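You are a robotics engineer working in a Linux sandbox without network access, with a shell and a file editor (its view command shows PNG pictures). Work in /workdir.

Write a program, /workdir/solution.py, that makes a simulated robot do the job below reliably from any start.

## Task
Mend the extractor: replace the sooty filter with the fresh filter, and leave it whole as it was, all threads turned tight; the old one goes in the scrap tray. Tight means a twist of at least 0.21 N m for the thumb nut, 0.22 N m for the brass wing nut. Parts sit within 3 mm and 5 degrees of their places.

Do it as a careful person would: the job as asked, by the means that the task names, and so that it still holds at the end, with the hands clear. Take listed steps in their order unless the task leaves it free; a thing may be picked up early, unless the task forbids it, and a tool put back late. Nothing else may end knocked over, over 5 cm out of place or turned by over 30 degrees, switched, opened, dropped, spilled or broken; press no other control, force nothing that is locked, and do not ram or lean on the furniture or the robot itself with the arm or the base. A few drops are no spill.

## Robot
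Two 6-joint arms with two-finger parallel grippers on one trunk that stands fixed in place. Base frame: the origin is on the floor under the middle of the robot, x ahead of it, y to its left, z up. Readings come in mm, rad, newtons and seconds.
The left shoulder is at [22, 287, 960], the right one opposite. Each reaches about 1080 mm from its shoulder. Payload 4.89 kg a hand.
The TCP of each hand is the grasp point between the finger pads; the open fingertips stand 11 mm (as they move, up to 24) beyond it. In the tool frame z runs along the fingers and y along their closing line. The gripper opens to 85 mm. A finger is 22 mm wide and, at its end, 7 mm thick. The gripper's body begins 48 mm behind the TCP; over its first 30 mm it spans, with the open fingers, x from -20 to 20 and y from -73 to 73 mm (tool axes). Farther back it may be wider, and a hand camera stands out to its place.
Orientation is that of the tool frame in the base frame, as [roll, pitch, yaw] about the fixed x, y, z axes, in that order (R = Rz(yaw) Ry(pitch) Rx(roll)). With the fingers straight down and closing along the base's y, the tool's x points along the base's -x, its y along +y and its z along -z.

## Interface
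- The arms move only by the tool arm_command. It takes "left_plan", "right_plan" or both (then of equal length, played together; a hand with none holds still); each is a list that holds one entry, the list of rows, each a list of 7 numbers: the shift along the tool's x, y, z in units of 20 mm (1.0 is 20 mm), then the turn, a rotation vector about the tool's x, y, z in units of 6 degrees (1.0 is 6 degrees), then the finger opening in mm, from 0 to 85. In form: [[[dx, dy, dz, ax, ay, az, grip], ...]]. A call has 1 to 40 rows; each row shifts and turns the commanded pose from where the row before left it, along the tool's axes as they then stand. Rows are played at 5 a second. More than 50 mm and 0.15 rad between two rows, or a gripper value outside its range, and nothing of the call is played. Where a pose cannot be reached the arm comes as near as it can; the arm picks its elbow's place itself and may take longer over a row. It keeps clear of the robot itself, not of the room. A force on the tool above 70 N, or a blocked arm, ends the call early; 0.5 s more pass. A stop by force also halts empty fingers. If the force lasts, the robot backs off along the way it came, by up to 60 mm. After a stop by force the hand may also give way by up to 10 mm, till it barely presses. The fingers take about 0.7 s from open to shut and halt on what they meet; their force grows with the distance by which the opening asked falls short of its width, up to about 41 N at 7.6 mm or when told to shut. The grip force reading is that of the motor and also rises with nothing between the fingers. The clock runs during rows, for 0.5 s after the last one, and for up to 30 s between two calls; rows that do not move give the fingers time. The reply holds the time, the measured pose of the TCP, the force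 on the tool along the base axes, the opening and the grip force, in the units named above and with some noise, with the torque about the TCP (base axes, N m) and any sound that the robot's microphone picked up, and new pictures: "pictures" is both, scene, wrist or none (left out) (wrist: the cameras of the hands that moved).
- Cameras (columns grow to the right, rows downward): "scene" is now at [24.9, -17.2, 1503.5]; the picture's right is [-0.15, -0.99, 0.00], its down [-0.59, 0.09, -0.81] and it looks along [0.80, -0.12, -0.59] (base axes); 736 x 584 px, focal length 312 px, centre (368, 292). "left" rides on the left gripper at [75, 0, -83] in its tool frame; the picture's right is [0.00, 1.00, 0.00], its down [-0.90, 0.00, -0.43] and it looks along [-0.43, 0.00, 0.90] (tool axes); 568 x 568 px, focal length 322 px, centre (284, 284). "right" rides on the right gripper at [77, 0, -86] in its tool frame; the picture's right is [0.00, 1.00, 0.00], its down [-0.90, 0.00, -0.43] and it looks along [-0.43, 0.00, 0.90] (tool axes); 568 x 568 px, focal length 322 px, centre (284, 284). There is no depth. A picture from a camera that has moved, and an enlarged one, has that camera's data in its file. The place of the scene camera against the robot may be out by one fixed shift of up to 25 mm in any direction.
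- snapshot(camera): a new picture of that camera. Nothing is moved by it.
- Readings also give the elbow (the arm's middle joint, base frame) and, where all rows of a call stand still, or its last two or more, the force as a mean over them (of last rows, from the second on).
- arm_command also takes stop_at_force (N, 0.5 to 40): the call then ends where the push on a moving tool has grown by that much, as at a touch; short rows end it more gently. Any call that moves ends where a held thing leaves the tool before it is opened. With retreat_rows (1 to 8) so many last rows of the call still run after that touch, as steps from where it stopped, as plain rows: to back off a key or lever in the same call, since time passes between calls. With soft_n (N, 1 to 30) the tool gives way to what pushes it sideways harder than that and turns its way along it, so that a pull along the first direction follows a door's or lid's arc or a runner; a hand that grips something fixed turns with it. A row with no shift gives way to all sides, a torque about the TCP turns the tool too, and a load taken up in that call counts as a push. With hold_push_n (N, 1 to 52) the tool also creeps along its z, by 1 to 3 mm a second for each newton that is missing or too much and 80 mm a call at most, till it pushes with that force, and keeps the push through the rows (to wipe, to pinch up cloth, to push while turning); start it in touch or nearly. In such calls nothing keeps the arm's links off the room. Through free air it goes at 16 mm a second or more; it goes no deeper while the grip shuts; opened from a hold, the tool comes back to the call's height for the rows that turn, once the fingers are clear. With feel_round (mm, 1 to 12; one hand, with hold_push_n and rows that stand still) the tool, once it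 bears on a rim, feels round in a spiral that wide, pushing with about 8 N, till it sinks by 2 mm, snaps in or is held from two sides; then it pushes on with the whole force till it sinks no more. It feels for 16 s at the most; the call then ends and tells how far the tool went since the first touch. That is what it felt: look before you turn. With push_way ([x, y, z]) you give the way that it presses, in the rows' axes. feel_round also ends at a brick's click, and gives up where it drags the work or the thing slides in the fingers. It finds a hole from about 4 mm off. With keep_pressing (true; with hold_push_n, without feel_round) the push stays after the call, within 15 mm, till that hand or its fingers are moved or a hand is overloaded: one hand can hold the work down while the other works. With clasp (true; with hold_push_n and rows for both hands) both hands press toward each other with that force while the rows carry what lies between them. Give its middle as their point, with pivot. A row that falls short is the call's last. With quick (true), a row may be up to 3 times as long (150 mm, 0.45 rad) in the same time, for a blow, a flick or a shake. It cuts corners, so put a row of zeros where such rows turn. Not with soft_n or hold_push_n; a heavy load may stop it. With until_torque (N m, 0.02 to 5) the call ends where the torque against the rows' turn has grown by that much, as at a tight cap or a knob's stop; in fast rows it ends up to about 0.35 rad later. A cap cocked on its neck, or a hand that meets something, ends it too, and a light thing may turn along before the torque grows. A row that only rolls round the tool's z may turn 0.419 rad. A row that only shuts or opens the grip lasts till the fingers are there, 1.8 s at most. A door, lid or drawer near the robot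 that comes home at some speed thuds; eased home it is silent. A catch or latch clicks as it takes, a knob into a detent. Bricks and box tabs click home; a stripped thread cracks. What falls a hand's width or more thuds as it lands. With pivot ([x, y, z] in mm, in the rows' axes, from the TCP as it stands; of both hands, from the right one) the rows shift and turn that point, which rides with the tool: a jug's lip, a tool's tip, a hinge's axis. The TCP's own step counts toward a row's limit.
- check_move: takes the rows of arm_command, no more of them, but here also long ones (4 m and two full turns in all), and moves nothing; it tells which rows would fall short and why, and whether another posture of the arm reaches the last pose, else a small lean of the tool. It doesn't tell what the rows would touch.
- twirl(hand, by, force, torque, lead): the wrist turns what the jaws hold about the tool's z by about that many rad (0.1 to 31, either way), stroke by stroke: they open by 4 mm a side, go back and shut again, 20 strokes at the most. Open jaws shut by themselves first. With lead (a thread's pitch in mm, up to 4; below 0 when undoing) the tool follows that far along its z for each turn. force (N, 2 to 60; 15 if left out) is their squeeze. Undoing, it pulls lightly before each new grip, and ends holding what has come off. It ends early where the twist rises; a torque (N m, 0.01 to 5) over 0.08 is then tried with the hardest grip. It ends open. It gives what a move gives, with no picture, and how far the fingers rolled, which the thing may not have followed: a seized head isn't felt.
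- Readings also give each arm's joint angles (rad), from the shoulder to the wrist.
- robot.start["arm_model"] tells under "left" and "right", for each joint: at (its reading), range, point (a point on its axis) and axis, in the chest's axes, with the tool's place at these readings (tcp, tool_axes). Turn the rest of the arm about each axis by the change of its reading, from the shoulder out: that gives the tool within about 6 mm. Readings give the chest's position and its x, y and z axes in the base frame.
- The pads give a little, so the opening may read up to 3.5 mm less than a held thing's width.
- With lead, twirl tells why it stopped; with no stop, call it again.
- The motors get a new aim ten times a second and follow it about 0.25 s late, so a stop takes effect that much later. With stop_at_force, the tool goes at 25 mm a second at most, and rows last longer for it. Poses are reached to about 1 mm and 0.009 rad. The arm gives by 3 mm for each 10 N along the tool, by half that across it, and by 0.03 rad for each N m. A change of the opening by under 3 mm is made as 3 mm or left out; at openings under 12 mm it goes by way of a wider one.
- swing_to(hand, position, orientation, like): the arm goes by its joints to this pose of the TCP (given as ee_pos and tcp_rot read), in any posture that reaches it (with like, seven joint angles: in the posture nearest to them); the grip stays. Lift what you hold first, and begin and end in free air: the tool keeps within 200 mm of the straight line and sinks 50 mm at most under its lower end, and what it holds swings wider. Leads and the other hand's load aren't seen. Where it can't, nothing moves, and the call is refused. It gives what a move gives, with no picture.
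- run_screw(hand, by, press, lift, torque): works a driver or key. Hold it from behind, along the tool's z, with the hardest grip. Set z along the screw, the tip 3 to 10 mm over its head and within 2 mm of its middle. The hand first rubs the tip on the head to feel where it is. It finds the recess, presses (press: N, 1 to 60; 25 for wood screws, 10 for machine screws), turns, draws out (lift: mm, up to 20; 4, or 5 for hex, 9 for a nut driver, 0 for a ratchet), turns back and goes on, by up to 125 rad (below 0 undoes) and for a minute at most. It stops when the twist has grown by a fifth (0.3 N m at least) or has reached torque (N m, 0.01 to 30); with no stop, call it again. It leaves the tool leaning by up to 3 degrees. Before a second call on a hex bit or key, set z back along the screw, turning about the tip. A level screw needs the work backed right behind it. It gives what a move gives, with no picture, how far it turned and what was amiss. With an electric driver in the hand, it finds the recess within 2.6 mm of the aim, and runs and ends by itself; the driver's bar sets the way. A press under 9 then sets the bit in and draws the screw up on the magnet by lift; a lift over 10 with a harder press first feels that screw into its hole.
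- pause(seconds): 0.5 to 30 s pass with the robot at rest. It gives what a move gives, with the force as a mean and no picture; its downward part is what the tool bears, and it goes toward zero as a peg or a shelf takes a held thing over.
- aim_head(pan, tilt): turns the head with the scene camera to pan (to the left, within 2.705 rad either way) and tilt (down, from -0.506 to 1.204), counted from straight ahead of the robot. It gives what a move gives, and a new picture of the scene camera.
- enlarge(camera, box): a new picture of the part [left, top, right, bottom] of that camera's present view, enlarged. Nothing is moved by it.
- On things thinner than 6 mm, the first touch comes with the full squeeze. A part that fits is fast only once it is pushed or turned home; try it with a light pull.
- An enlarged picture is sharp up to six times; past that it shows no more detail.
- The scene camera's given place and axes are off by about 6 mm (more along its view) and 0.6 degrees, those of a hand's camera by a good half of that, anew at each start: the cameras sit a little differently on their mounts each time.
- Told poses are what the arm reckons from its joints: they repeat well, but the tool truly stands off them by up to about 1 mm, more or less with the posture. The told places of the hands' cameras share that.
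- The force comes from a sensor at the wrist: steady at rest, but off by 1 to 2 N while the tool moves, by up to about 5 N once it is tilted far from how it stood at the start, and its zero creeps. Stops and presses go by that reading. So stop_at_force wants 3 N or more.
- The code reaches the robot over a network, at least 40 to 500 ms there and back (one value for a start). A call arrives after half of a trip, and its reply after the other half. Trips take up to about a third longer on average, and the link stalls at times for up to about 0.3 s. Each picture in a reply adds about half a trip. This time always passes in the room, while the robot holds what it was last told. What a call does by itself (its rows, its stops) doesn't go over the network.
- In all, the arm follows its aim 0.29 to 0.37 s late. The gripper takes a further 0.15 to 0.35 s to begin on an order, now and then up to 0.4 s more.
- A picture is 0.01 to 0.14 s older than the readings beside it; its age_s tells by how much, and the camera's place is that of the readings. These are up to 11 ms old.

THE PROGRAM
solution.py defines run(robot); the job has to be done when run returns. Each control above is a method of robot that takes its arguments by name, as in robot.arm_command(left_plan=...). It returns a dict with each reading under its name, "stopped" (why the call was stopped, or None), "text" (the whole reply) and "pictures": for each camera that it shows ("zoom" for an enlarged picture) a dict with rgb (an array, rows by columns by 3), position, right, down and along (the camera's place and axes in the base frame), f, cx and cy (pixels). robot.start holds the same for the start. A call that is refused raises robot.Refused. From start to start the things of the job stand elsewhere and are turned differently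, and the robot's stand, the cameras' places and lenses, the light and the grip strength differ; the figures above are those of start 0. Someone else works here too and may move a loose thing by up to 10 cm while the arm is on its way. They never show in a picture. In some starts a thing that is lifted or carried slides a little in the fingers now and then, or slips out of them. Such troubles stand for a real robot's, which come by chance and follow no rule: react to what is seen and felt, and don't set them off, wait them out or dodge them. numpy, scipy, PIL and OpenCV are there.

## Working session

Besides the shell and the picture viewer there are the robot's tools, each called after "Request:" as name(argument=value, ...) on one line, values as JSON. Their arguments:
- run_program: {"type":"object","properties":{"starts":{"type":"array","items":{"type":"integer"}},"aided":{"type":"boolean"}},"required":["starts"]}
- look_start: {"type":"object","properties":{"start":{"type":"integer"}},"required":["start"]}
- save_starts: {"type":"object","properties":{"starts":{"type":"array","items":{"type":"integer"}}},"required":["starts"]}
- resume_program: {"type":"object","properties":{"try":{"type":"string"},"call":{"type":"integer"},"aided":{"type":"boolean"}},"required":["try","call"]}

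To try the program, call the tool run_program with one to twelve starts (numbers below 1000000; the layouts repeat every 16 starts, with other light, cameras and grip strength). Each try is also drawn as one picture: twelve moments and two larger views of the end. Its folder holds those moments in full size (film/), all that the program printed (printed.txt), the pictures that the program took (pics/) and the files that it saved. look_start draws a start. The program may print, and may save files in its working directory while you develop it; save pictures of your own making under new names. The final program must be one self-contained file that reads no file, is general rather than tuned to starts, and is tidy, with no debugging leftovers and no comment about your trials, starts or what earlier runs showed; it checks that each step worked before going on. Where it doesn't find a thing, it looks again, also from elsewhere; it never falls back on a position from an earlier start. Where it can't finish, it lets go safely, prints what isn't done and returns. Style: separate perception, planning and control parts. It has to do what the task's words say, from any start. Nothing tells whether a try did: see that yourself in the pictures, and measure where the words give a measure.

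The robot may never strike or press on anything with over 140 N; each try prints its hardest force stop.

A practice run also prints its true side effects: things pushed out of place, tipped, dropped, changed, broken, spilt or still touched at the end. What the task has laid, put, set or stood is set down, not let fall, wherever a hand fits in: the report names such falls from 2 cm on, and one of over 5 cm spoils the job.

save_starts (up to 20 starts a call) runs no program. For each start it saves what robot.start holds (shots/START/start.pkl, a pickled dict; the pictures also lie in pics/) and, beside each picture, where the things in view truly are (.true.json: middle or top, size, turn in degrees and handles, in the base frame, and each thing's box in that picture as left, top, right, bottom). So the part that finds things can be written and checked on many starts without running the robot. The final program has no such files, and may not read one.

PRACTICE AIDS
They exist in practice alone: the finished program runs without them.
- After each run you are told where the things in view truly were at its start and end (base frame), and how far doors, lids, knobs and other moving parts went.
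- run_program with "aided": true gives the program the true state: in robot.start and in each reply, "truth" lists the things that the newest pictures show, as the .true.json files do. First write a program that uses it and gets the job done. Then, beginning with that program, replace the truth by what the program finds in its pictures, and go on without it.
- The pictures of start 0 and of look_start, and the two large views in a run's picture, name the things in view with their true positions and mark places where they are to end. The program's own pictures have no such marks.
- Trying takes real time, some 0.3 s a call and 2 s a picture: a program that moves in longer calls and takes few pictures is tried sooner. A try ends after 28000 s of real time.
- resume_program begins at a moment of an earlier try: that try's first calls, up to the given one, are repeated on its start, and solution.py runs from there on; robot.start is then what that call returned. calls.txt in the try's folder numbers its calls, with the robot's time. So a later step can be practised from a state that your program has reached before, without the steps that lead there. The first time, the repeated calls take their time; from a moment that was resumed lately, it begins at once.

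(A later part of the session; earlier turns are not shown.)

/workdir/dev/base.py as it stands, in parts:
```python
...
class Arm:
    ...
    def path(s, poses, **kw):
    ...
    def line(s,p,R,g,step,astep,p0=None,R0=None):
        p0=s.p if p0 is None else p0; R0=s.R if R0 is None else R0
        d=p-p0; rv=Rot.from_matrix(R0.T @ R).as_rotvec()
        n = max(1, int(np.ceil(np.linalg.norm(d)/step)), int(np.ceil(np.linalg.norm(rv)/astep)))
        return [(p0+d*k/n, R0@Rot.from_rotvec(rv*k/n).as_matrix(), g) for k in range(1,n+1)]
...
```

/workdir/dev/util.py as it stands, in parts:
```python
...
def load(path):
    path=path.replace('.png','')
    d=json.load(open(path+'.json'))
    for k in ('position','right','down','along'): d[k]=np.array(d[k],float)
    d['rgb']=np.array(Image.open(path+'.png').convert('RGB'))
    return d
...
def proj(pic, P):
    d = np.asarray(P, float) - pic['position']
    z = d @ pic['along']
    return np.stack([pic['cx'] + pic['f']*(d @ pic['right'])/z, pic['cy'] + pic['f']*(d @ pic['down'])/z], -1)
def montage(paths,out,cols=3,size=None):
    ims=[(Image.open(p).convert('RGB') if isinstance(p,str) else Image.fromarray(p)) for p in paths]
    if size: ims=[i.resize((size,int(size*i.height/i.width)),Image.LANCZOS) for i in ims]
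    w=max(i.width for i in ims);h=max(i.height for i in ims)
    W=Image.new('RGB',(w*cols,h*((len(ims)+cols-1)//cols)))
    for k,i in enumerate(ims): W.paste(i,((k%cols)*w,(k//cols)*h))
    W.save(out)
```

```bash
cd /workdir; grep -v "^\[{" runs/013_start7/printed.txt | cut -c1-170; ls runs/013_start7/pics/*.png | tail -16; tail -1 runs/013_start7/calls.txt
```

```text
SHORT , tilt: [0.274, 0.527]
STOP stopped in row 9 (right hand): the force on the tool changed by as much as was asked; the commanded pose now lies on the row's line, as far along as the tool got
parked t 310.3 p [ 600.1 -119.9  928.3] e [0. 0. 0.] [0. 0. 0.] F [-0.8, -0.4, -0.8] T [0.22, -0.02, -0.1] w 36.0 gf 32.7
5 t 352.7 p [ 707.3  159.2 1010.6] e [-0.3 -0.5 -0.2] [-0.1  0.  -0. ] F [1.0, -2.8, 0.6] T [0.05, 0.08, 0.0] w 16.8 gf 32.8
11 t 377.6 p [ 707.8  159.4 1013.6] e [ 0.2 -0.3  0.5] [ 0.   0.1 -0.1] F [0.4, -1.4, 0.6] T [0.1, 0.1, -0.05] w 16.8 gf 33.0
17 t 402.1 p [ 707.3  159.3 1015.3] e [-0.3 -0.4 -0. ] [ 0.1 -0.1 -0.3] F [0.0, -2.6, 0.4] T [-0.01, 0.07, -0.05] w 16.8 gf 32.5
23 t 426.6 p [ 707.6  159.7 1019.4] e [0.  0.  0.2] [-0.3  0.1 -0.3] F [0.3, -1.5, 0.2] T [0.05, 0.13, 0.0] w 16.8 gf 33.1
up t 429.9 p [ 707.5  159.9 1044.7] e [-0.1  0.2  0.5] [-0.3 -0.  -0.4] F [0.2, -0.8, -0.3] T [0.12, 0.01, 0.01] w 16.8 gf 33.2
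STOP stopped in row 7 (left hand): the force on the tool changed by as much as was asked; the commanded pose now lies on the row's line, as far along as the tool got
parked t 435.6 p [559.3 101.1 930.1] e [0. 0. 0.] [0. 0. 0.] F [0.2, -0.8, 1.6] T [0.1, 0.05, 0.02] w 16.8 gf 33.0
neck t 445.1 p [ 767.4  101.7 1142.1] e [ 0.3  0.4 -0.1] [-0.1  0.   0.2] F [0.9, -2.0, 1.0] T [0.29, 0.16, 0.11] w 85.2 gf 0.0
gripped t 447.1 p [ 767.   101.7 1142.9] e [-0.1  0.4  0.7] [-0.  0.  0.] F [0.7, -2.8, 3.2] T [0.42, -0.05, 0.09] w 50.8 gf 32.5
lifted t 450.3 p [ 767.4  101.7 1166.8] e [ 0.3  0.4 -0.4] [-0.1  0.   0. ] F [0.3, -1.4, -3.7] T [0.22, 0.06, 0.07] w 50.8 gf 32.3
high t 453.2 p [ 768.   102.3 1276.6] e [ 0.9  1.  -0.7] [-0.1  0.   0. ] F [0.7, -1.3, -3.6] T [0.2, 0.11, 0.05] w 50.8 gf 32.2
STOP stopped in row 7 (left hand): the force on the tool changed by as much as was asked; the commanded pose now lies on the row's line, as far along as the tool got
cowl down t 459.6 p [ 450.5   40.6 1067.1] e [0. 0. 0.] [0. 0. 0.] F [0.5, -2.0, -2.3] T [0.24, 0.05, 0.1] w 50.8 gf 32.9
 t 465.0 p [ 769.7   99.9 1159.6] e [-0.3 -0.4 -0.4] [-0.2  0.2  0. ] F [0.0, 1.6, 0.2] T [-0.24, -0.01, -0.01] w 85.2 gf 0.1
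runs/013_start7/pics/215_zoom.png
runs/013_start7/pics/222_right.png
runs/013_start7/pics/223_zoom.png
runs/013_start7/pics/267_left.png
runs/013_start7/pics/268_zoom.png
runs/013_start7/pics/270_left.png
runs/013_start7/pics/270_scene.png
runs/013_start7/pics/272_left.png
runs/013_start7/pics/273_left.png
runs/013_start7/pics/274_left.png
runs/013_start7/pics/274_scene.png
runs/013_start7/pics/275_zoom.png
runs/013_start7/pics/281_left.png
runs/013_start7/pics/281_scene.png
runs/013_start7/pics/282_zoom.png
runs/013_start7/pics/283_zoom.png
242 465.3 s enlarge
```

```bash
cd /workdir; ls; ls runs; ls runs/013_start7/pics | tail -50; tail -60 runs/013_start7/printed.txt; cat dev/base.py
```

```text
dev
pics
runs
shots
solution.py
start0
002_start2
003_start2
004_start2
005_start2
006_start2
007_start2
008_start2
009_start2
010_start2
011_start2
012_start3
012_start7
013_start7
215_zoom.json
215_zoom.png
222_right.json
222_right.png
223_zoom.json
223_zoom.png
267_left.json
267_left.png
268_zoom.json
268_zoom.png
270_left.json
270_left.png
270_scene.json
270_scene.png
272_left.json
272_left.png
273_left.json
273_left.png
274_left.json
274_left.png
274_scene.json
274_scene.png
275_zoom.json
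275_zoom.png
281_left.json
281_left.png
281_scene.json
281_scene.png
282_zoom.json
282_zoom.png
283_zoom.json
283_zoom.png
SHORT , tilt: [0.274, 0.527]
STOP stopped in row 9 (right hand): the force on the tool changed by as much as was asked; the commanded pose now lies on the row's line, as far along as the tool got
parked t 310.3 p [ 600.1 -119.9  928.3] e [0. 0. 0.] [0. 0. 0.] F [-0.8, -0.4, -0.8] T [0.22, -0.02, -0.1] w 36.0 gf 32.7
5 t 352.7 p [ 707.3  159.2 1010.6] e [-0.3 -0.5 -0.2] [-0.1  0.  -0. ] F [1.0, -2.8, 0.6] T [0.05, 0.08, 0.0] w 16.8 gf 32.8
11 t 377.6 p [ 707.8  159.4 1013.6] e [ 0.2 -0.3  0.5] [ 0.   0.1 -0.1] F [0.4, -1.4, 0.6] T [0.1, 0.1, -0.05] w 16.8 gf 33.0
17 t 402.1 p [ 707.3  159.3 1015.3] e [-0.3 -0.4 -0. ] [ 0.1 -0.1 -0.3] F [0.0, -2.6, 0.4] T [-0.01, 0.07, -0.05] w 16.8 gf 32.5
23 t 426.6 p [ 707.6  159.7 1019.4] e [0.  0.  0.2] [-0.3  0.1 -0.3] F [0.3, -1.5, 0.2] T [0.05, 0.13, 0.0] w 16.8 gf 33.1
up t 429.9 p [ 707.5  159.9 1044.7] e [-0.1  0.2  0.5] [-0.3 -0.  -0.4] F [0.2, -0.8, -0.3] T [0.12, 0.01, 0.01] w 16.8 gf 33.2
STOP stopped in row 7 (left hand): the force on the tool changed by as much as was asked; the commanded pose now lies on the row's line, as far along as the tool got
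parked t 435.6 p [559.3 101.1 930.1] e [0. 0. 0.] [0. 0. 0.] F [0.2, -0.8, 1.6] T [0.1, 0.05, 0.02] w 16.8 gf 33.0
[{'name': 'fresh filter', 'centre': [742.0, -46.0, 942.0], 'size': [58.0, 58.0, 85.0], 'yaw': -119.0, 'tilt': 0, 'foot_top_z': [900.0, 985.0]}, {'name': 'intake cowl', 'centre': [770.0, 100.0, 1062.0], 'size': [196.0, 106.0, 172.0], 'yaw': -46.0, 'tilt': 0, 'foot_top_z': [976.0, 1148.0]}, {'name': 'brass wing nut', 'centre': [564.0, 101.0, 910.0], 'size': [36.0, 17.0, 21.0], 'yaw': 7.0, 'tilt': 0, 'foot_top_z': [900.0, 921.0]}, {'name': 'fume scrap', 'top': [617.0, 256.0, 904.0], 'size': [109.0, 129.0], 'yaw': -45.0}, {'name': 'extractor housing', 'centre': [770.0, 100.0, 995.0], 'size': [215.0, 130.0, 191.0], 'yaw': -46.0, 'tilt': 0, 'foot_top_z': [900.0, 1091.0]}, {'name': 'scrap tray', 'centre': [617.0, 256.0, 915.0], 'size': [115.0, 135.0, 30.0], 'yaw': -45.0, 'tilt': 0, 'foot_top_z': [900.0, 930.0]}, {'name': 'leaflet', 'centre': [856.0, 396.0, 1020.0], 'size': [330.0, 178.0, 239.0], 'yaw': -45.0, 'tilt': 0, 'foot_top_z': [900.0, 1139.0]}, {'name': 'ear defenders', 'centre': [1039.0, 191.0, 941.0], 'size': [126.0, 191.0, 82.0], 'yaw': 45.0, 'tilt': 0, 'foot_top_z': [900.0, 982.0], 'handles': [[976.0, 254.0, 917.0]]}, {'name': 'left workbench drawer', 'centre': [789.0, -18.0, 778.0], 'handles': [[660.0, -147.0, 798.0]], 'moves': 'slides', 'axis': [-0.71, -0.71, 0.0], 'now': 0.0, 'shut_open': [0.0, 415.0]}]
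neck t 445.1 p [ 767.4  101.7 1142.1] e [ 0.3  0.4 -0.1] [-0.1  0.   0.2] F [0.9, -2.0, 1.0] T [0.29, 0.16, 0.11] w 85.2 gf 0.0
gripped t 447.1 p [ 767.   101.7 1142.9] e [-0.1  0.4  0.7] [-0.  0.  0.] F [0.7, -2.8, 3.2] T [0.42, -0.05, 0.09] w 50.8 gf 32.5
lifted t 450.3 p [ 767.4  101.7 1166.8] e [ 0.3  0.4 -0.4] [-0.1  0.   0. ] F [0.3, -1.4, -3.7] T [0.22, 0.06, 0.07] w 50.8 gf 32.3
high t 453.2 p [ 768.   102.3 1276.6] e [ 0.9  1.  -0.7] [-0.1  0.   0. ] F [0.7, -1.3, -3.6] T [0.2, 0.11, 0.05] w 50.8 gf 32.2
[{'name': 'fresh filter', 'centre': [742.0, -46.0, 942.0], 'size': [58.0, 58.0, 85.0], 'yaw': -119.0, 'tilt': 0, 'foot_top_z': [900.0, 985.0]}, {'name': 'filter lid', 'centre': [771.0, 100.0, 1069.0], 'size': [58.0, 58.0, 16.0], 'yaw': -46.0, 'tilt': 0, 'foot_top_z': [1061.0, 1077.0]}, {'name': 'intake cowl', 'centre': [771.0, 101.0, 1196.0], 'size': [196.0, 106.0, 172.0], 'yaw': -46.0, 'tilt': 0, 'foot_top_z': [1110.0, 1282.0]}, {'name': 'brass wing nut', 'centre': [564.0, 101.0, 910.0], 'size': [36.0, 17.0, 21.0], 'yaw': 7.0, 'tilt': 0, 'foot_top_z': [900.0, 921.0]}, {'name': 'sooty filter', 'centre': [771.0, 100.0, 1018.0], 'size': [58.0, 58.0, 85.0], 'yaw': -46.0, 'tilt': 0, 'foot_top_z': [976.0, 1061.0]}, {'name': 'fume scrap', 'top': [617.0, 256.0, 904.0], 'size': [109.0, 129.0], 'yaw': -45.0}, {'name': 'extractor housing', 'centre': [770.0, 100.0, 995.0], 'size': [215.0, 130.0, 191.0], 'yaw': -46.0, 'tilt': 0, 'foot_top_z': [900.0, 1091.0]}, {'name': 'leaflet', 'centre': [856.0, 396.0, 1020.0], 'size': [330.0, 178.0, 239.0], 'yaw': -45.0, 'tilt': 0, 'foot_top_z': [900.0, 1139.0]}, {'name': 'scrap tray', 'centre': [617.0, 256.0, 915.0], 'size': [115.0, 135.0, 30.0], 'yaw': -45.0, 'tilt': 0, 'foot_top_z': [900.0, 930.0]}]
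STOP stopped in row 7 (left hand): the force on the tool changed by as much as was asked; the commanded pose now lies on the row's line, as far along as the tool got
cowl down t 459.6 p [ 450.5   40.6 1067.1] e [0. 0. 0.] [0. 0. 0.] F [0.5, -2.0, -2.3] T [0.24, 0.05, 0.1] w 50.8 gf 32.9
 t 465.0 p [ 769.7   99.9 1159.6] e [-0.3 -0.4 -0.4] [-0.2  0.2  0. ] F [0.0, 1.6, 0.2] T [-0.24, -0.01, -0.01] w 85.2 gf 0.1
[{'name': 'fresh filter', 'centre': [742.0, -46.0, 942.0], 'size': [58.0, 58.0, 85.0], 'yaw': -119.0, 'tilt': 0, 'foot_top_z': [900.0, 985.0]}, {'name': 'filter lid', 'centre': [771.0, 100.0, 1069.0], 'size': [58.0, 58.0, 16.0], 'yaw': -46.0, 'tilt': 0, 'foot_top_z': [1061.0, 1077.0]}, {'name': 'intake cowl', 'centre': [454.0, 39.0, 986.0], 'size': [196.0, 106.0, 172.0], 'yaw': -46.0, 'tilt': 0, 'foot_top_z': [900.0, 1072.0]}, {'name': 'thumb nut', 'centre': [770.0, 100.0, 1086.0], 'size': [30.0, 30.0, 18.0], 'yaw': -46.0, 'tilt': 0, 'foot_top_z': [1077.0, 1095.0]}, {'name': 'brass wing nut', 'centre': [564.0, 101.0, 910.0], 'size': [36.0, 17.0, 21.0], 'yaw': 7.0, 'tilt': 0, 'foot_top_z': [900.0, 921.0]}, {'name': 'sooty filter', 'centre': [771.0, 100.0, 1018.0], 'size': [58.0, 58.0, 85.0], 'yaw': -46.0, 'tilt': 0, 'foot_top_z': [976.0, 1061.0]}, {'name': 'fume scrap', 'top': [617.0, 256.0, 904.0], 'size': [109.0, 129.0], 'yaw': -45.0}, {'name': 'extractor housing', 'centre': [770.0, 100.0, 995.0], 'size': [215.0, 130.0, 191.0], 'yaw': -46.0, 'tilt': 0, 'foot_top_z': [900.0, 1091.0]}, {'name': 'scrap tray', 'centre': [617.0, 256.0, 915.0], 'size': [115.0, 135.0, 30.0], 'yaw': -45.0, 'tilt': 0, 'foot_top_z': [900.0, 930.0]}, {'name': 'leaflet', 'centre': [856.0, 396.0, 1020.0], 'size': [330.0, 178.0, 239.0], 'yaw': -45.0, 'tilt': 0, 'foot_top_z': [900.0, 1139.0]}, {'name':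 'ear defenders', 'centre': [1039.0, 191.0, 941.0], 'size': [126.0, 191.0, 82.0], 'yaw': 45.0, 'tilt': 0, 'foot_top_z': [900.0, 982.0], 'handles': [[976.0, 254.0, 917.0]]}, {'name': 'left workbench drawer', 'centre': [789.0, -18.0, 778.0], 'handles': [[660.0, -147.0, 798.0]], 'moves': 'slides', 'axis': [-0.71, -0.71, 0.0], 'now': 0.0, 'shut_open': [0.0, 415.0]}]
import numpy as np, cv2, pickle
from scipy.spatial.transform import Rotation as Rot
np.set_printoptions(precision=3,suppress=True,linewidth=200)
rad=np.radians
def Rz(a): c,s=np.cos(a),np.sin(a); return np.array([[c,-s,0],[s,c,0],[0,0,1.]])
def Ry(a): c,s=np.cos(a),np.sin(a); return np.array([[c,0,s],[0,1,0],[-s,0,c]])
def ori(head, lean=0.): return Rz(head) @ np.diag([1.,-1,-1]) @ Ry(-lean)
def tip(g): return 11+np.sqrt(57.4**2-(g/2-5.5)**2)-43.9

class Arm:
    def __init__(s, robot, side):
        s.r, s.side = robot, side
        s.last = robot.start
        s.sync()
        s.g = round(min(85,robot.start[side+'_grip_width']))
    def meas(s):
        return np.array(s.last[s.side+'_ee_pos'], float), Rot.from_euler('xyz', s.last[s.side+'_tcp_rot']).as_matrix()
    def sync(s):
        s.p, s.R = s.meas()
    def F(s): return np.array(s.last[s.side+'_wrist_force'])
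    def T(s): return np.array(s.last[s.side+'_torque'])
    def w(s): return s.last[s.side+'_grip_width']
    def path(s, poses, **kw):
        rows=[]; p,R=s.p,s.R
        for q,Q,g in poses:
            d=np.round(R.T@(q-p),1); rows.append([float(x) for x in [*(d/20), *(np.degrees(Rot.from_matrix(R.T@Q).as_rotvec())/6), g]]); p,R=p+R@d,Q
        for i in range(0, len(rows), 40):
            k=dict(kw)
            if i+40<len(rows): k.pop('pictures',None)
            s.last = s.r.arm_command(**{s.side+'_plan': [rows[i:i+40]]}, **k)
            s.g=g
            if s.last['stopped']:
                print('STOP', s.last['stopped']); s.sync(); return s.last
            if 'short' in s.last['text']:
                print('SHORT', s.last['text'].split('head pan')[1]); s.sync(); return s.last
        s.p,s.R=np.array(p,float),R.copy()
        return s.last
    def line(s,p,R,g,step,astep,p0=None,R0=None):
        p0=s.p if p0 is None else p0; R0=s.R if R0 is None else R0
        d=p-p0; rv=Rot.from_matrix(R0.T @ R).as_rotvec()
        n = max(1, int(np.ceil(np.linalg.norm(d)/step)), int(np.ceil(np.linalg.norm(rv)/astep)))
        return [(p0+d*k/n, R0@Rot.from_rotvec(rv*k/n).as_matrix(), g) for k in range(1,n+1)]
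    def go(s, p=None, R=None, g=None, step=40, astep=0.14, hold=0, **kw):
        p = s.p if p is None else np.array(p, float)
        R = s.R if R is None else R
        g = s.g if g is None else g
        return s.path(s.line(p,R,g,step,astep)+[(p,R,g)]*hold, **kw)
    def fine(s,p,R,g=None,n=1,**kw):
        s.go(p,R,g,hold=1,**kw)
        for i in range(n):
            s.sync(); s.go(p,R,g,hold=1)
    def show(s, tag=''):
        l = s.last; k = s.side
        p,R=s.meas()
        snd=[x for x in l['text'].split('\n') if 'sound' in x or 'hear' in x]
        print(tag, 't', l['clock'], 'p', p, 'e', (p-s.p).round(1), np.degrees(Rot.from_matrix(R@s.R.T).as_rotvec()).round(1), 'F', l[k+'_wrist_force'], 'T', l[k+'_torque'], 'w', l[k+'_grip_width'], 'gf', l[k+'_grip_force'], *snd)

def proj(pic, P):
    d = np.asarray(P, float) - pic['position']
    z = d @ pic['along']
    return np.stack([pic['cx'] + pic['f']*(d @ pic['right'])/z, pic['cy'] + pic['f']*(d @ pic['down'])/z], -1)

def campic(robot, arm, _c={}):
    p,R=arm.meas()
    if arm.side not in _c:
        pic=robot.snapshot(camera=arm.side)['pictures'][arm.side]
        _c[arm.side]=dict(pic,position=R.T@(pic['position']-p),**{k:R.T@pic[k] for k in('right','down','along')})
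    c=_c[arm.side]
    return dict(c,position=p+R@c['position'],**{k:R@c[k] for k in('right','down','along')})

def zoom(robot, cam, pic, P, half):
    u, v = proj(pic, P)
    h = pic['f']*half/((np.asarray(P)-pic['position']) @ pic['along'])
    H, W = pic['rgb'].shape[:2]
    box = [int(max(0,u-h)), int(max(0,v-h)), int(min(W,u+h)), int(min(H,v+h))]
    return robot.enlarge(camera=cam, box=box)

def truth(rep, name):
    t = rep['truth']
    t = t['things'] if isinstance(t, dict) else t
    return [o for o in t if o['name'] == name]
def near(rep,name,p):
    return min(truth(rep,name),key=lambda o:np.linalg.norm(np.array(o['centre'][:2])-p[:2]),default=None)
```

View /workdir/runs/013_start7/pics/283_zoom.png

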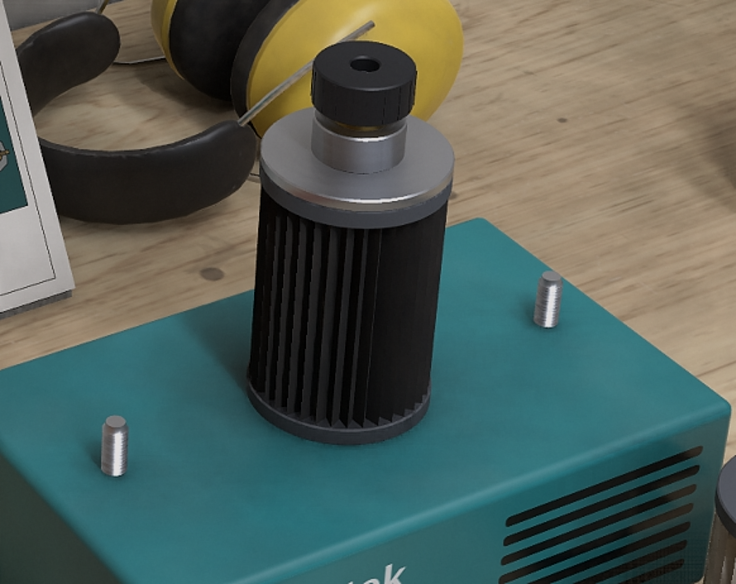

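View /workdir/runs/013_start7/pics/282_zoom.png

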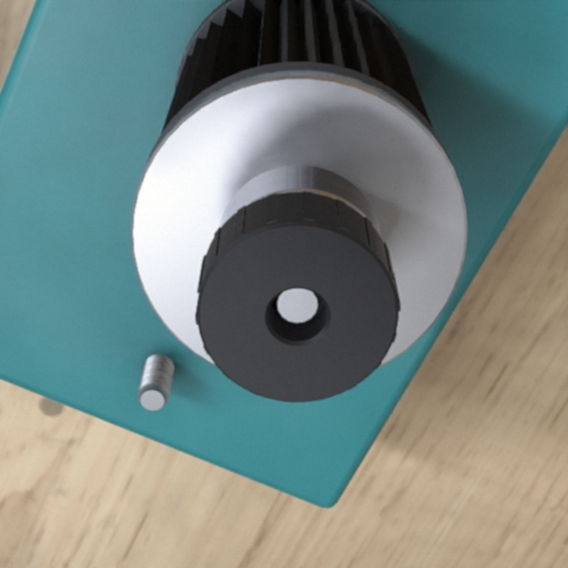

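View /workdir/runs/013_start7/pics/281_scene.png

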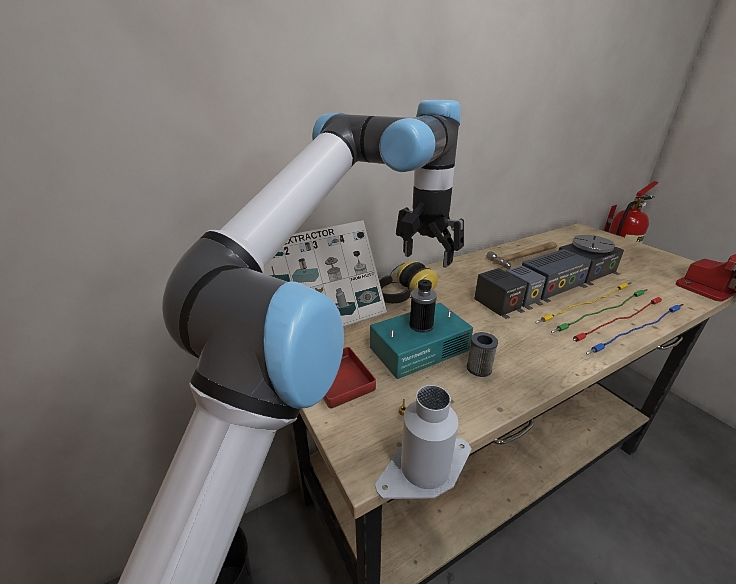

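```bash
cd /workdir; cat dev/util.py; cat dev/e9.py; cat dev/kin.py; cat runs/013_start7/pics/281_scene.json
```

```text
import json, numpy as np, cv2
from PIL import Image
def load(path):
    path=path.replace('.png','')
    d=json.load(open(path+'.json'))
    for k in ('position','right','down','along'): d[k]=np.array(d[k],float)
    d['rgb']=np.array(Image.open(path+'.png').convert('RGB'))
    return d
def bp(p,u,v,z):
    r=p['along']+p['right']*(u-p['cx'])/p['f']+p['down']*(v-p['cy'])/p['f']
    return p['position']+r*(z-p['position'][2])/r[2]
def proj(pic, P):
    d = np.asarray(P, float) - pic['position']
    z = d @ pic['along']
    return np.stack([pic['cx'] + pic['f']*(d @ pic['right'])/z, pic['cy'] + pic['f']*(d @ pic['down'])/z], -1)
def montage(paths,out,cols=3,size=None):
    ims=[(Image.open(p).convert('RGB') if isinstance(p,str) else Image.fromarray(p)) for p in paths]
    if size: ims=[i.resize((size,int(size*i.height/i.width)),Image.LANCZOS) for i in ims]
    w=max(i.width for i in ims);h=max(i.height for i in ims)
    W=Image.new('RGB',(w*cols,h*((len(ims)+cols-1)//cols)))
    for k,i in enumerate(ims): W.paste(i,((k%cols)*w,(k//cols)*h))
    W.save(out)
def run(robot):
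    L, R = Arm(robot,'left'), Arm(robot,'right'); R.g=0
    a=np.array([1,-1,0])/2**.5; b=np.array([1,1,0])/2**.5
    c=np.array([770.,100.3,0])
    # park B
    Q=ori(rad(110),rad(-55))
    R.go(R.p+[0,0,40]); R.go([640,-150,1080],Q); R.go([600,-120,950],Q); R.go([600,-120,905],step=3,stop_at_force=4); R.show('parked')
    R.go(g=50); zoom(robot,'right',campic(robot,R),R.p+R.R[:,2]*15,30); R.go(R.p+[0,0,150]); R.go([400,-350,1250],ori(np.pi))
    n=np.array([712.,160.,0]); out=rad(134); lean=rad(16)
    def pose(phi,dz=0):
        Q=ori(out+rad(phi),lean)
        return n+[0,0,993+dz]-Q[:,2]*16, Q
    def arc(a,b,g,dz=0,dz2=None,st=8):
        dz2=dz if dz2 is None else dz2
        k=int(np.ceil(abs(b-a)/st))
        return [(*pose(a+(b-a)*i/k,dz+(dz2-dz)*i/k),g) for i in range(1,k+1)]
    p,Q=pose(0); L.go(p-Q[:,2]*200,Q,g=46); L.go(p-Q[:,2]*30,Q)
    L.go(p,Q,step=4,stop_at_force=5); L.go(g=0); L.path(arc(0,50,0)); dz=0.2
    for i in range(24):
        L.path([(*pose(50,dz),46)]+arc(50,-40,46,dz,st=23)+[(*pose(-40,dz),46),(*pose(-40,dz),0)]+arc(-40,50,0,dz,dz+(2 if i==23 else 0.4),st=18),quick=True)
        dz+=0.375
        if i%6==5: L.show(i)
    L.go(L.p+[0,0,25],step=2,stop_at_force=8); L.show('up')
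    L.go(L.p+[-30,0,30]); L.go([560,100,1050]); L.go([560,100,945]); L.go([560,100,915],step=3,stop_at_force=4); L.show('parked')
    L.go(g=50); zoom(robot,'left',campic(robot,L),L.p+L.R[:,2]*15,30); L.go(L.p+[0,0,300],g=85)
    Q=ori(rad(160),rad(30)); p=c+[0,0,1137]-Q[:,2]*6
    L.go(p-Q[:,2]*70,Q,pictures='both'); print(L.last['truth'])
    L.go(p,Q,step=5,stop_at_force=5); L.show('neck'); L.go(g=0,hold=2,pictures='wrist'); L.show('gripped')
    L.go(L.p+[0,0,25],step=3,hold=3,pictures='wrist'); L.show('lifted'); L.go(L.p+[0,0,110],step=15,hold=3,pictures='both'); L.show('high'); print(L.last['truth'])
    zoom(robot,'scene',L.last['pictures']['scene'],c+[0,0,1060],120)
    L.go([450,40,L.p[2]]); L.go([450,40,1080]); L.go([450,40,1050],step=3,stop_at_force=5); L.show('cowl down'); L.go(g=85); L.go(L.p+[0,0,150])
    L.go([c[0],c[1],1160],ori(rad(160)),pictures='both'); L.show(); 
    zoom(robot,'left',L.last['pictures']['left'],c+[0,0,1080],45)
    zoom(robot,'scene',L.last['pictures']['scene'],c+[0,0,1030],90)
    print(L.last['truth'])
import numpy as np
from scipy.spatial.transform import Rotation as Rot
def Rz(a): c,s=np.cos(a),np.sin(a); return np.array([[c,-s,0],[s,c,0],[0,0,1.]])
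def Ry(a): c,s=np.cos(a),np.sin(a); return np.array([[c,0,s],[0,1,0],[-s,0,c]])
def ori(head, lean=0.):
    """head: direction of the camera side; lean>0 leans the body to the camera side"""
    return Rz(head) @ np.diag([1.,-1,-1]) @ Ry(-lean)
def wrap(a): return (a+np.pi)%(2*np.pi)-np.pi
def ik(side,p,R):
    s=1 if side=='left' else -1
    base=np.array([60,420.*s,960]); z=R[:,2]
    w=p-242*z-base
    r=np.hypot(w[0],w[1])
    if r<140: return None
    th=np.arctan2(w[1],w[0])+np.arcsin(134*s/r)
    n=np.array([-np.sin(th),np.cos(th),0]); e=np.array([np.cos(th),np.sin(th),0])
    u=np.cross(z,n); u/=np.linalg.norm(u)
    a=w-100*u; x,h=a@e,a[2]
    c=(x*x+h*h-425**2-392**2)/(2*425*392)
    if abs(c)>1: return None
    q3=np.arccos(c); q1=np.arctan2(x,h)-np.arctan2(392*np.sin(q3),425+392*c)
    pitch=np.arctan2(u[2],u@e)
    q4=q1+q3-np.pi/2+pitch+np.pi/2-0
    q5=np.arccos(-s*(n@z))
    q6=s*np.arctan2(np.cross(-u,R[:,0])@(-z),-u@R[:,0])
    return np.array([-s*th,q1,0,q3,q4,q5,q6])
def boxpts(c,h,R=np.eye(3),d=4):
    ax=[np.linspace(-k,k,max(2,int(2*k/d)+1)) for k in h]
    P=np.stack(np.meshgrid(*ax),-1).reshape(-1,3)
    P=P[(np.abs(P)>=np.array(h)-1e-6).any(1)]
    return P@R.T+c
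def hand(g):
    yj=g/2+7.7; zj=-77.5+np.sqrt(57.4**2-(yj-13.2)**2); tip=zj+44.6
    a=np.arctan2(yj-13.2,zj+77.5); d=np.arctan2(37,43.9)-a
    ky=30.6+31.5*np.cos(d)+4.1*np.sin(d); kz=-80+31.5*np.sin(d)-4.1*np.cos(d)
    P=[]
    for s in(-1,1):
        P.append(boxpts([0,s*(g/2+3.5),tip-18.75],[11,3.5,18.75]))
        for k in np.linspace(0,1,10):
            P.append(boxpts([0,s*(ky*k+(1-k)*(yj+18)),kz*k+(1-k)*(zj-5)],[13.5,6.5,6.5],d=6))
            P.append(boxpts([0,s*(13.2*k+(1-k)*yj),-77.5*k+(1-k)*(zj)],[19.5,6,6],d=6))
    A=np.linspace(0,2*np.pi,48)
    for zz in np.arange(-200,-89,6): P.append(np.c_[38.5*np.cos(A),38.5*np.sin(A),0*A+zz])
    P.append(boxpts([0,0,-75],[30,30,15]))
    P.append(boxpts([-42,0,-94],[11,16,19]))
    P.append(boxpts([78,0,-90],[15,15,15],np.array([[0,1,0],[-.9,0,-.43],[-.43,0,.9]]).T))
    return np.vstack(P),tip
def cowl_clear(P,c):
    r=np.hypot(P[:,0]-c[0],P[:,1]-c[1]); z=P[:,2]
    d=np.maximum(r-np.interp(z,[1100,1117],[42,25.5]),z-1148)
    return d.min()
if __name__=='__main__':
    np.set_printoptions(precision=3,suppress=True)
    for side,p,r,q in [('left',[519.5,200.2,1250.0],[3.14,-0.503,-2.358],[0.007,0.185,0.0,1.073,0.888,1.222,0.724]),('right',[606.7,12.7,1231.6],[-3.142,-0.004,-2.36],[0.476,0.555,0.0,0.614,1.166,1.571,-0.305]),('left',[512.1,31.1,1050.4],[-2.993,-0.623,-2.485],[0.248,0.276,0.0,1.541,1.525,0.995,0.866])]:
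        print(ik(side,np.array(p),Rot.from_euler('xyz',r).as_matrix()),q)
    print(ori(0,0.3))
{"position": [27.1, 31.7, 1515.7], "right": [0.2711, -0.9625, -0.0001], "down": [-0.485, -0.1365, -0.8638], "along": [0.8314, 0.2342, -0.5038], "f": 374.6, "cx": 368.0, "cy": 292.0, "age_s": 0.022}
```

```bash
cd /workdir; python -c "
import sys; sys.path.insert(0,'dev')
from util import *
import cv2,numpy as np
fs=['223_zoom','222_right','268_zoom','270_left','272_left','274_left']
ims=[cv2.resize(cv2.imread('runs/013_start7/pics/'+f+'.png'),(500,500)) for f in fs]
cv2.imwrite('pics/m.png',np.vstack([np.hstack(ims[:3]),np.hstack(ims[3:])]))"
```

```text
(no output)
```

View /workdir/pics/m.png

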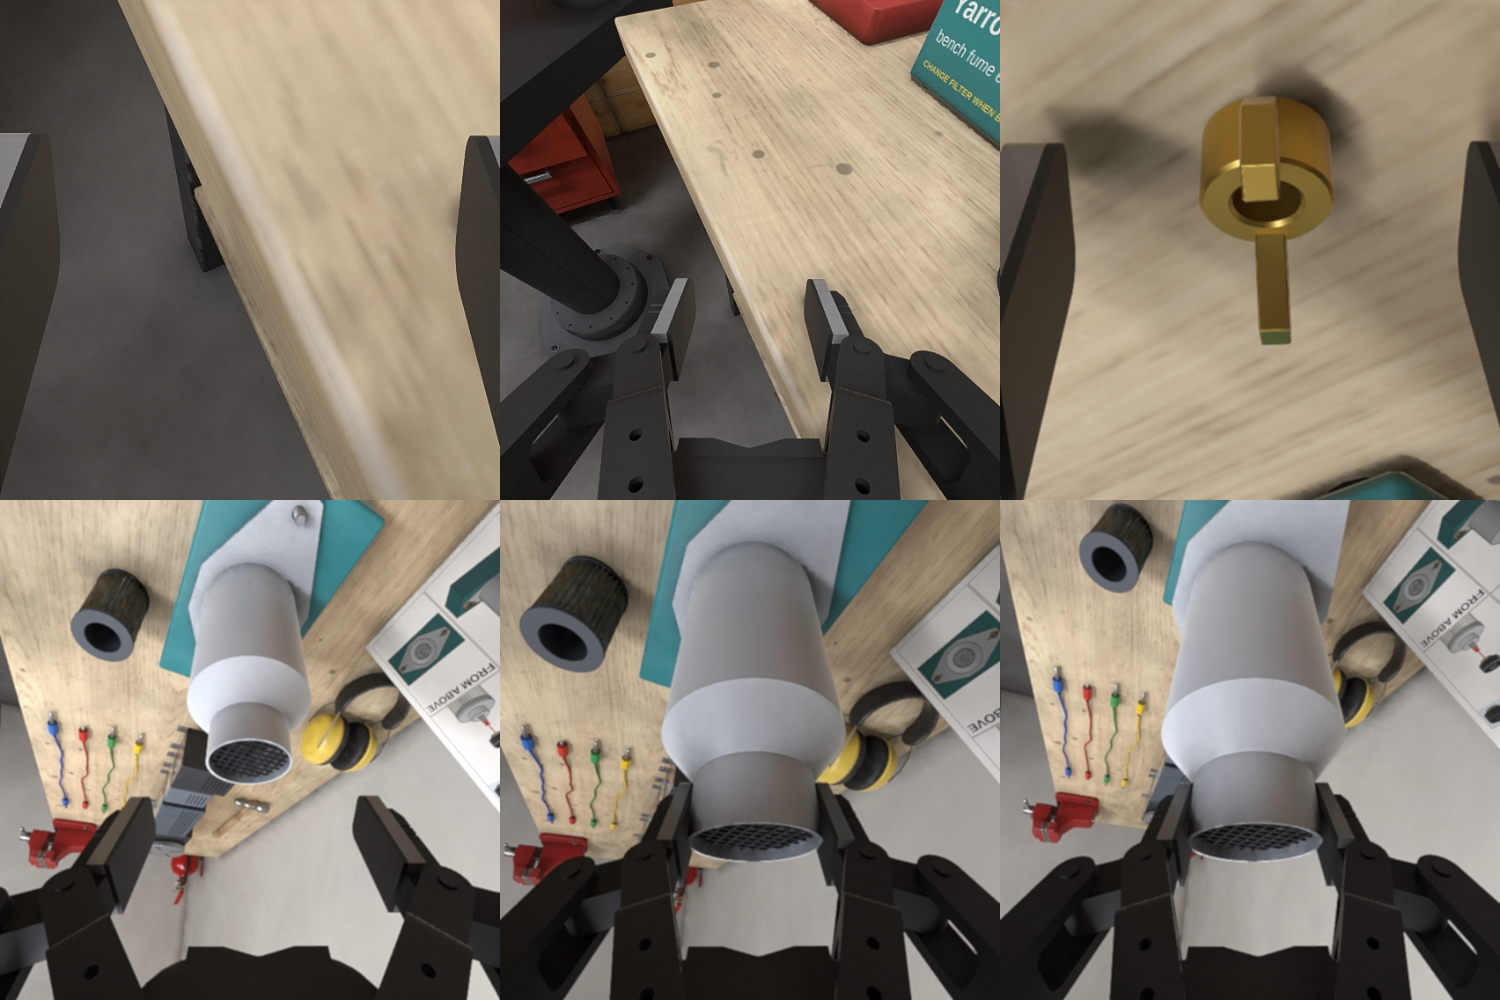

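```bash
cd /workdir; cat > dev/top.py <<'E'
import sys; sys.path.insert(0,'dev')
from util import *
import pickle, json
a=np.array([1,-1,0])/2**.5; b=np.array([1,1,0])/2**.5
def rect(pic,c,z=900,s=2.0,A=(-450,450),B=(-400,350)):
    aa,bb=np.meshgrid(np.arange(A[0],A[1],s),np.arange(B[1],B[0],-s))
    P=np.array([c[0],c[1],z])+aa[...,None]*a+bb[...,None]*b
    uv=proj(pic,P).astype(np.float32)
    im=cv2.remap(pic['rgb'],uv[...,0],uv[...,1],cv2.INTER_LINEAR)
    for k in range(-400,401,100):
        cv2.line(im,(int((k-A[0])/s),0),(int((k-A[0])/s),im.shape[0]),(0,255,255),1)
        cv2.line(im,(0,int((B[1]-k)/s)),(im.shape[1],int((B[1]-k)/s)),(0,255,255),1)
    return im
ims=[]
for n in range(16):
    pic=load(f'shots/{n}/pics/000_scene')
    tr=json.load(open(f'shots/{n}/pics/000_scene.true.json'))
    tr=tr['things'] if isinstance(tr,dict) else tr
    c=[o for o in tr if o['name'] in('extractor housing','intake cowl')][0]['centre']
    def ab(p): d=np.array(p)-c; return (round(d@a),round(d@b))
    print(n,c[:2],[(o['name'][:6],ab(o['centre'])) for o in tr if o['name'] in('fresh filter','scrap tray','left workbench drawer','leaflet')])
    im=rect(pic,c,s=2.2); cv2.putText(im,str(n),(5,20),0,0.7,(255,255,0),2); ims.append(im)
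montage(ims,'pics/m.png',cols=4)
E
python dev/top.py
```

```text
0 [698.0, -38.0] [('fresh ', (37, -163)), ('scrap ', (-215, 0)), ('leafle', (-150, 243))]
1 [698.0, 33.0] [('fresh ', (75, -154)), ('scrap ', (-215, 0))]
2 [627.0, 33.0] [('fresh ', (62, -204)), ('scrap ', (-215, 0)), ('leafle', (-145, 269))]
3 [769.0, 33.0] [('fresh ', (166, -104)), ('scrap ', (-215, 0))]
4 [769.0, 33.0] [('fresh ', (64, -190))]
5 [698.0, -38.0] [('fresh ', (-47, -177)), ('scrap ', (-182, 2)), ('leafle', (-149, 265))]
6 [698.0, -38.0] [('fresh ', (73, -153)), ('scrap ', (-215, 0))]
7 [769.0, 104.0] [('fresh ', (87, -125))]
8 [698.0, -38.0] [('fresh ', (176, -196)), ('scrap ', (-215, 0))]
9 [627.0, 33.0] [('fresh ', (182, 10)), ('scrap ', (-215, 0))]
10 [663.0, -2.0] [('fresh ', (-1, -124)), ('scrap ', (-215, 0))]
11 [769.0, 33.0] [('fresh ', (186, -88)), ('scrap ', (-215, 0))]
12 [698.0, -37.0] [('fresh ', (198, -7)), ('scrap ', (-215, 0))]
13 [627.0, -38.0] [('fresh ', (178, -78)), ('scrap ', (-215, 0))]
14 [733.0, 68.0] [('fresh ', (205, 66))]
15 [698.0, 33.0] [('fresh ', (20, -163)), ('scrap ', (-215, 0)), ('leafle', (-146, 269))]
```

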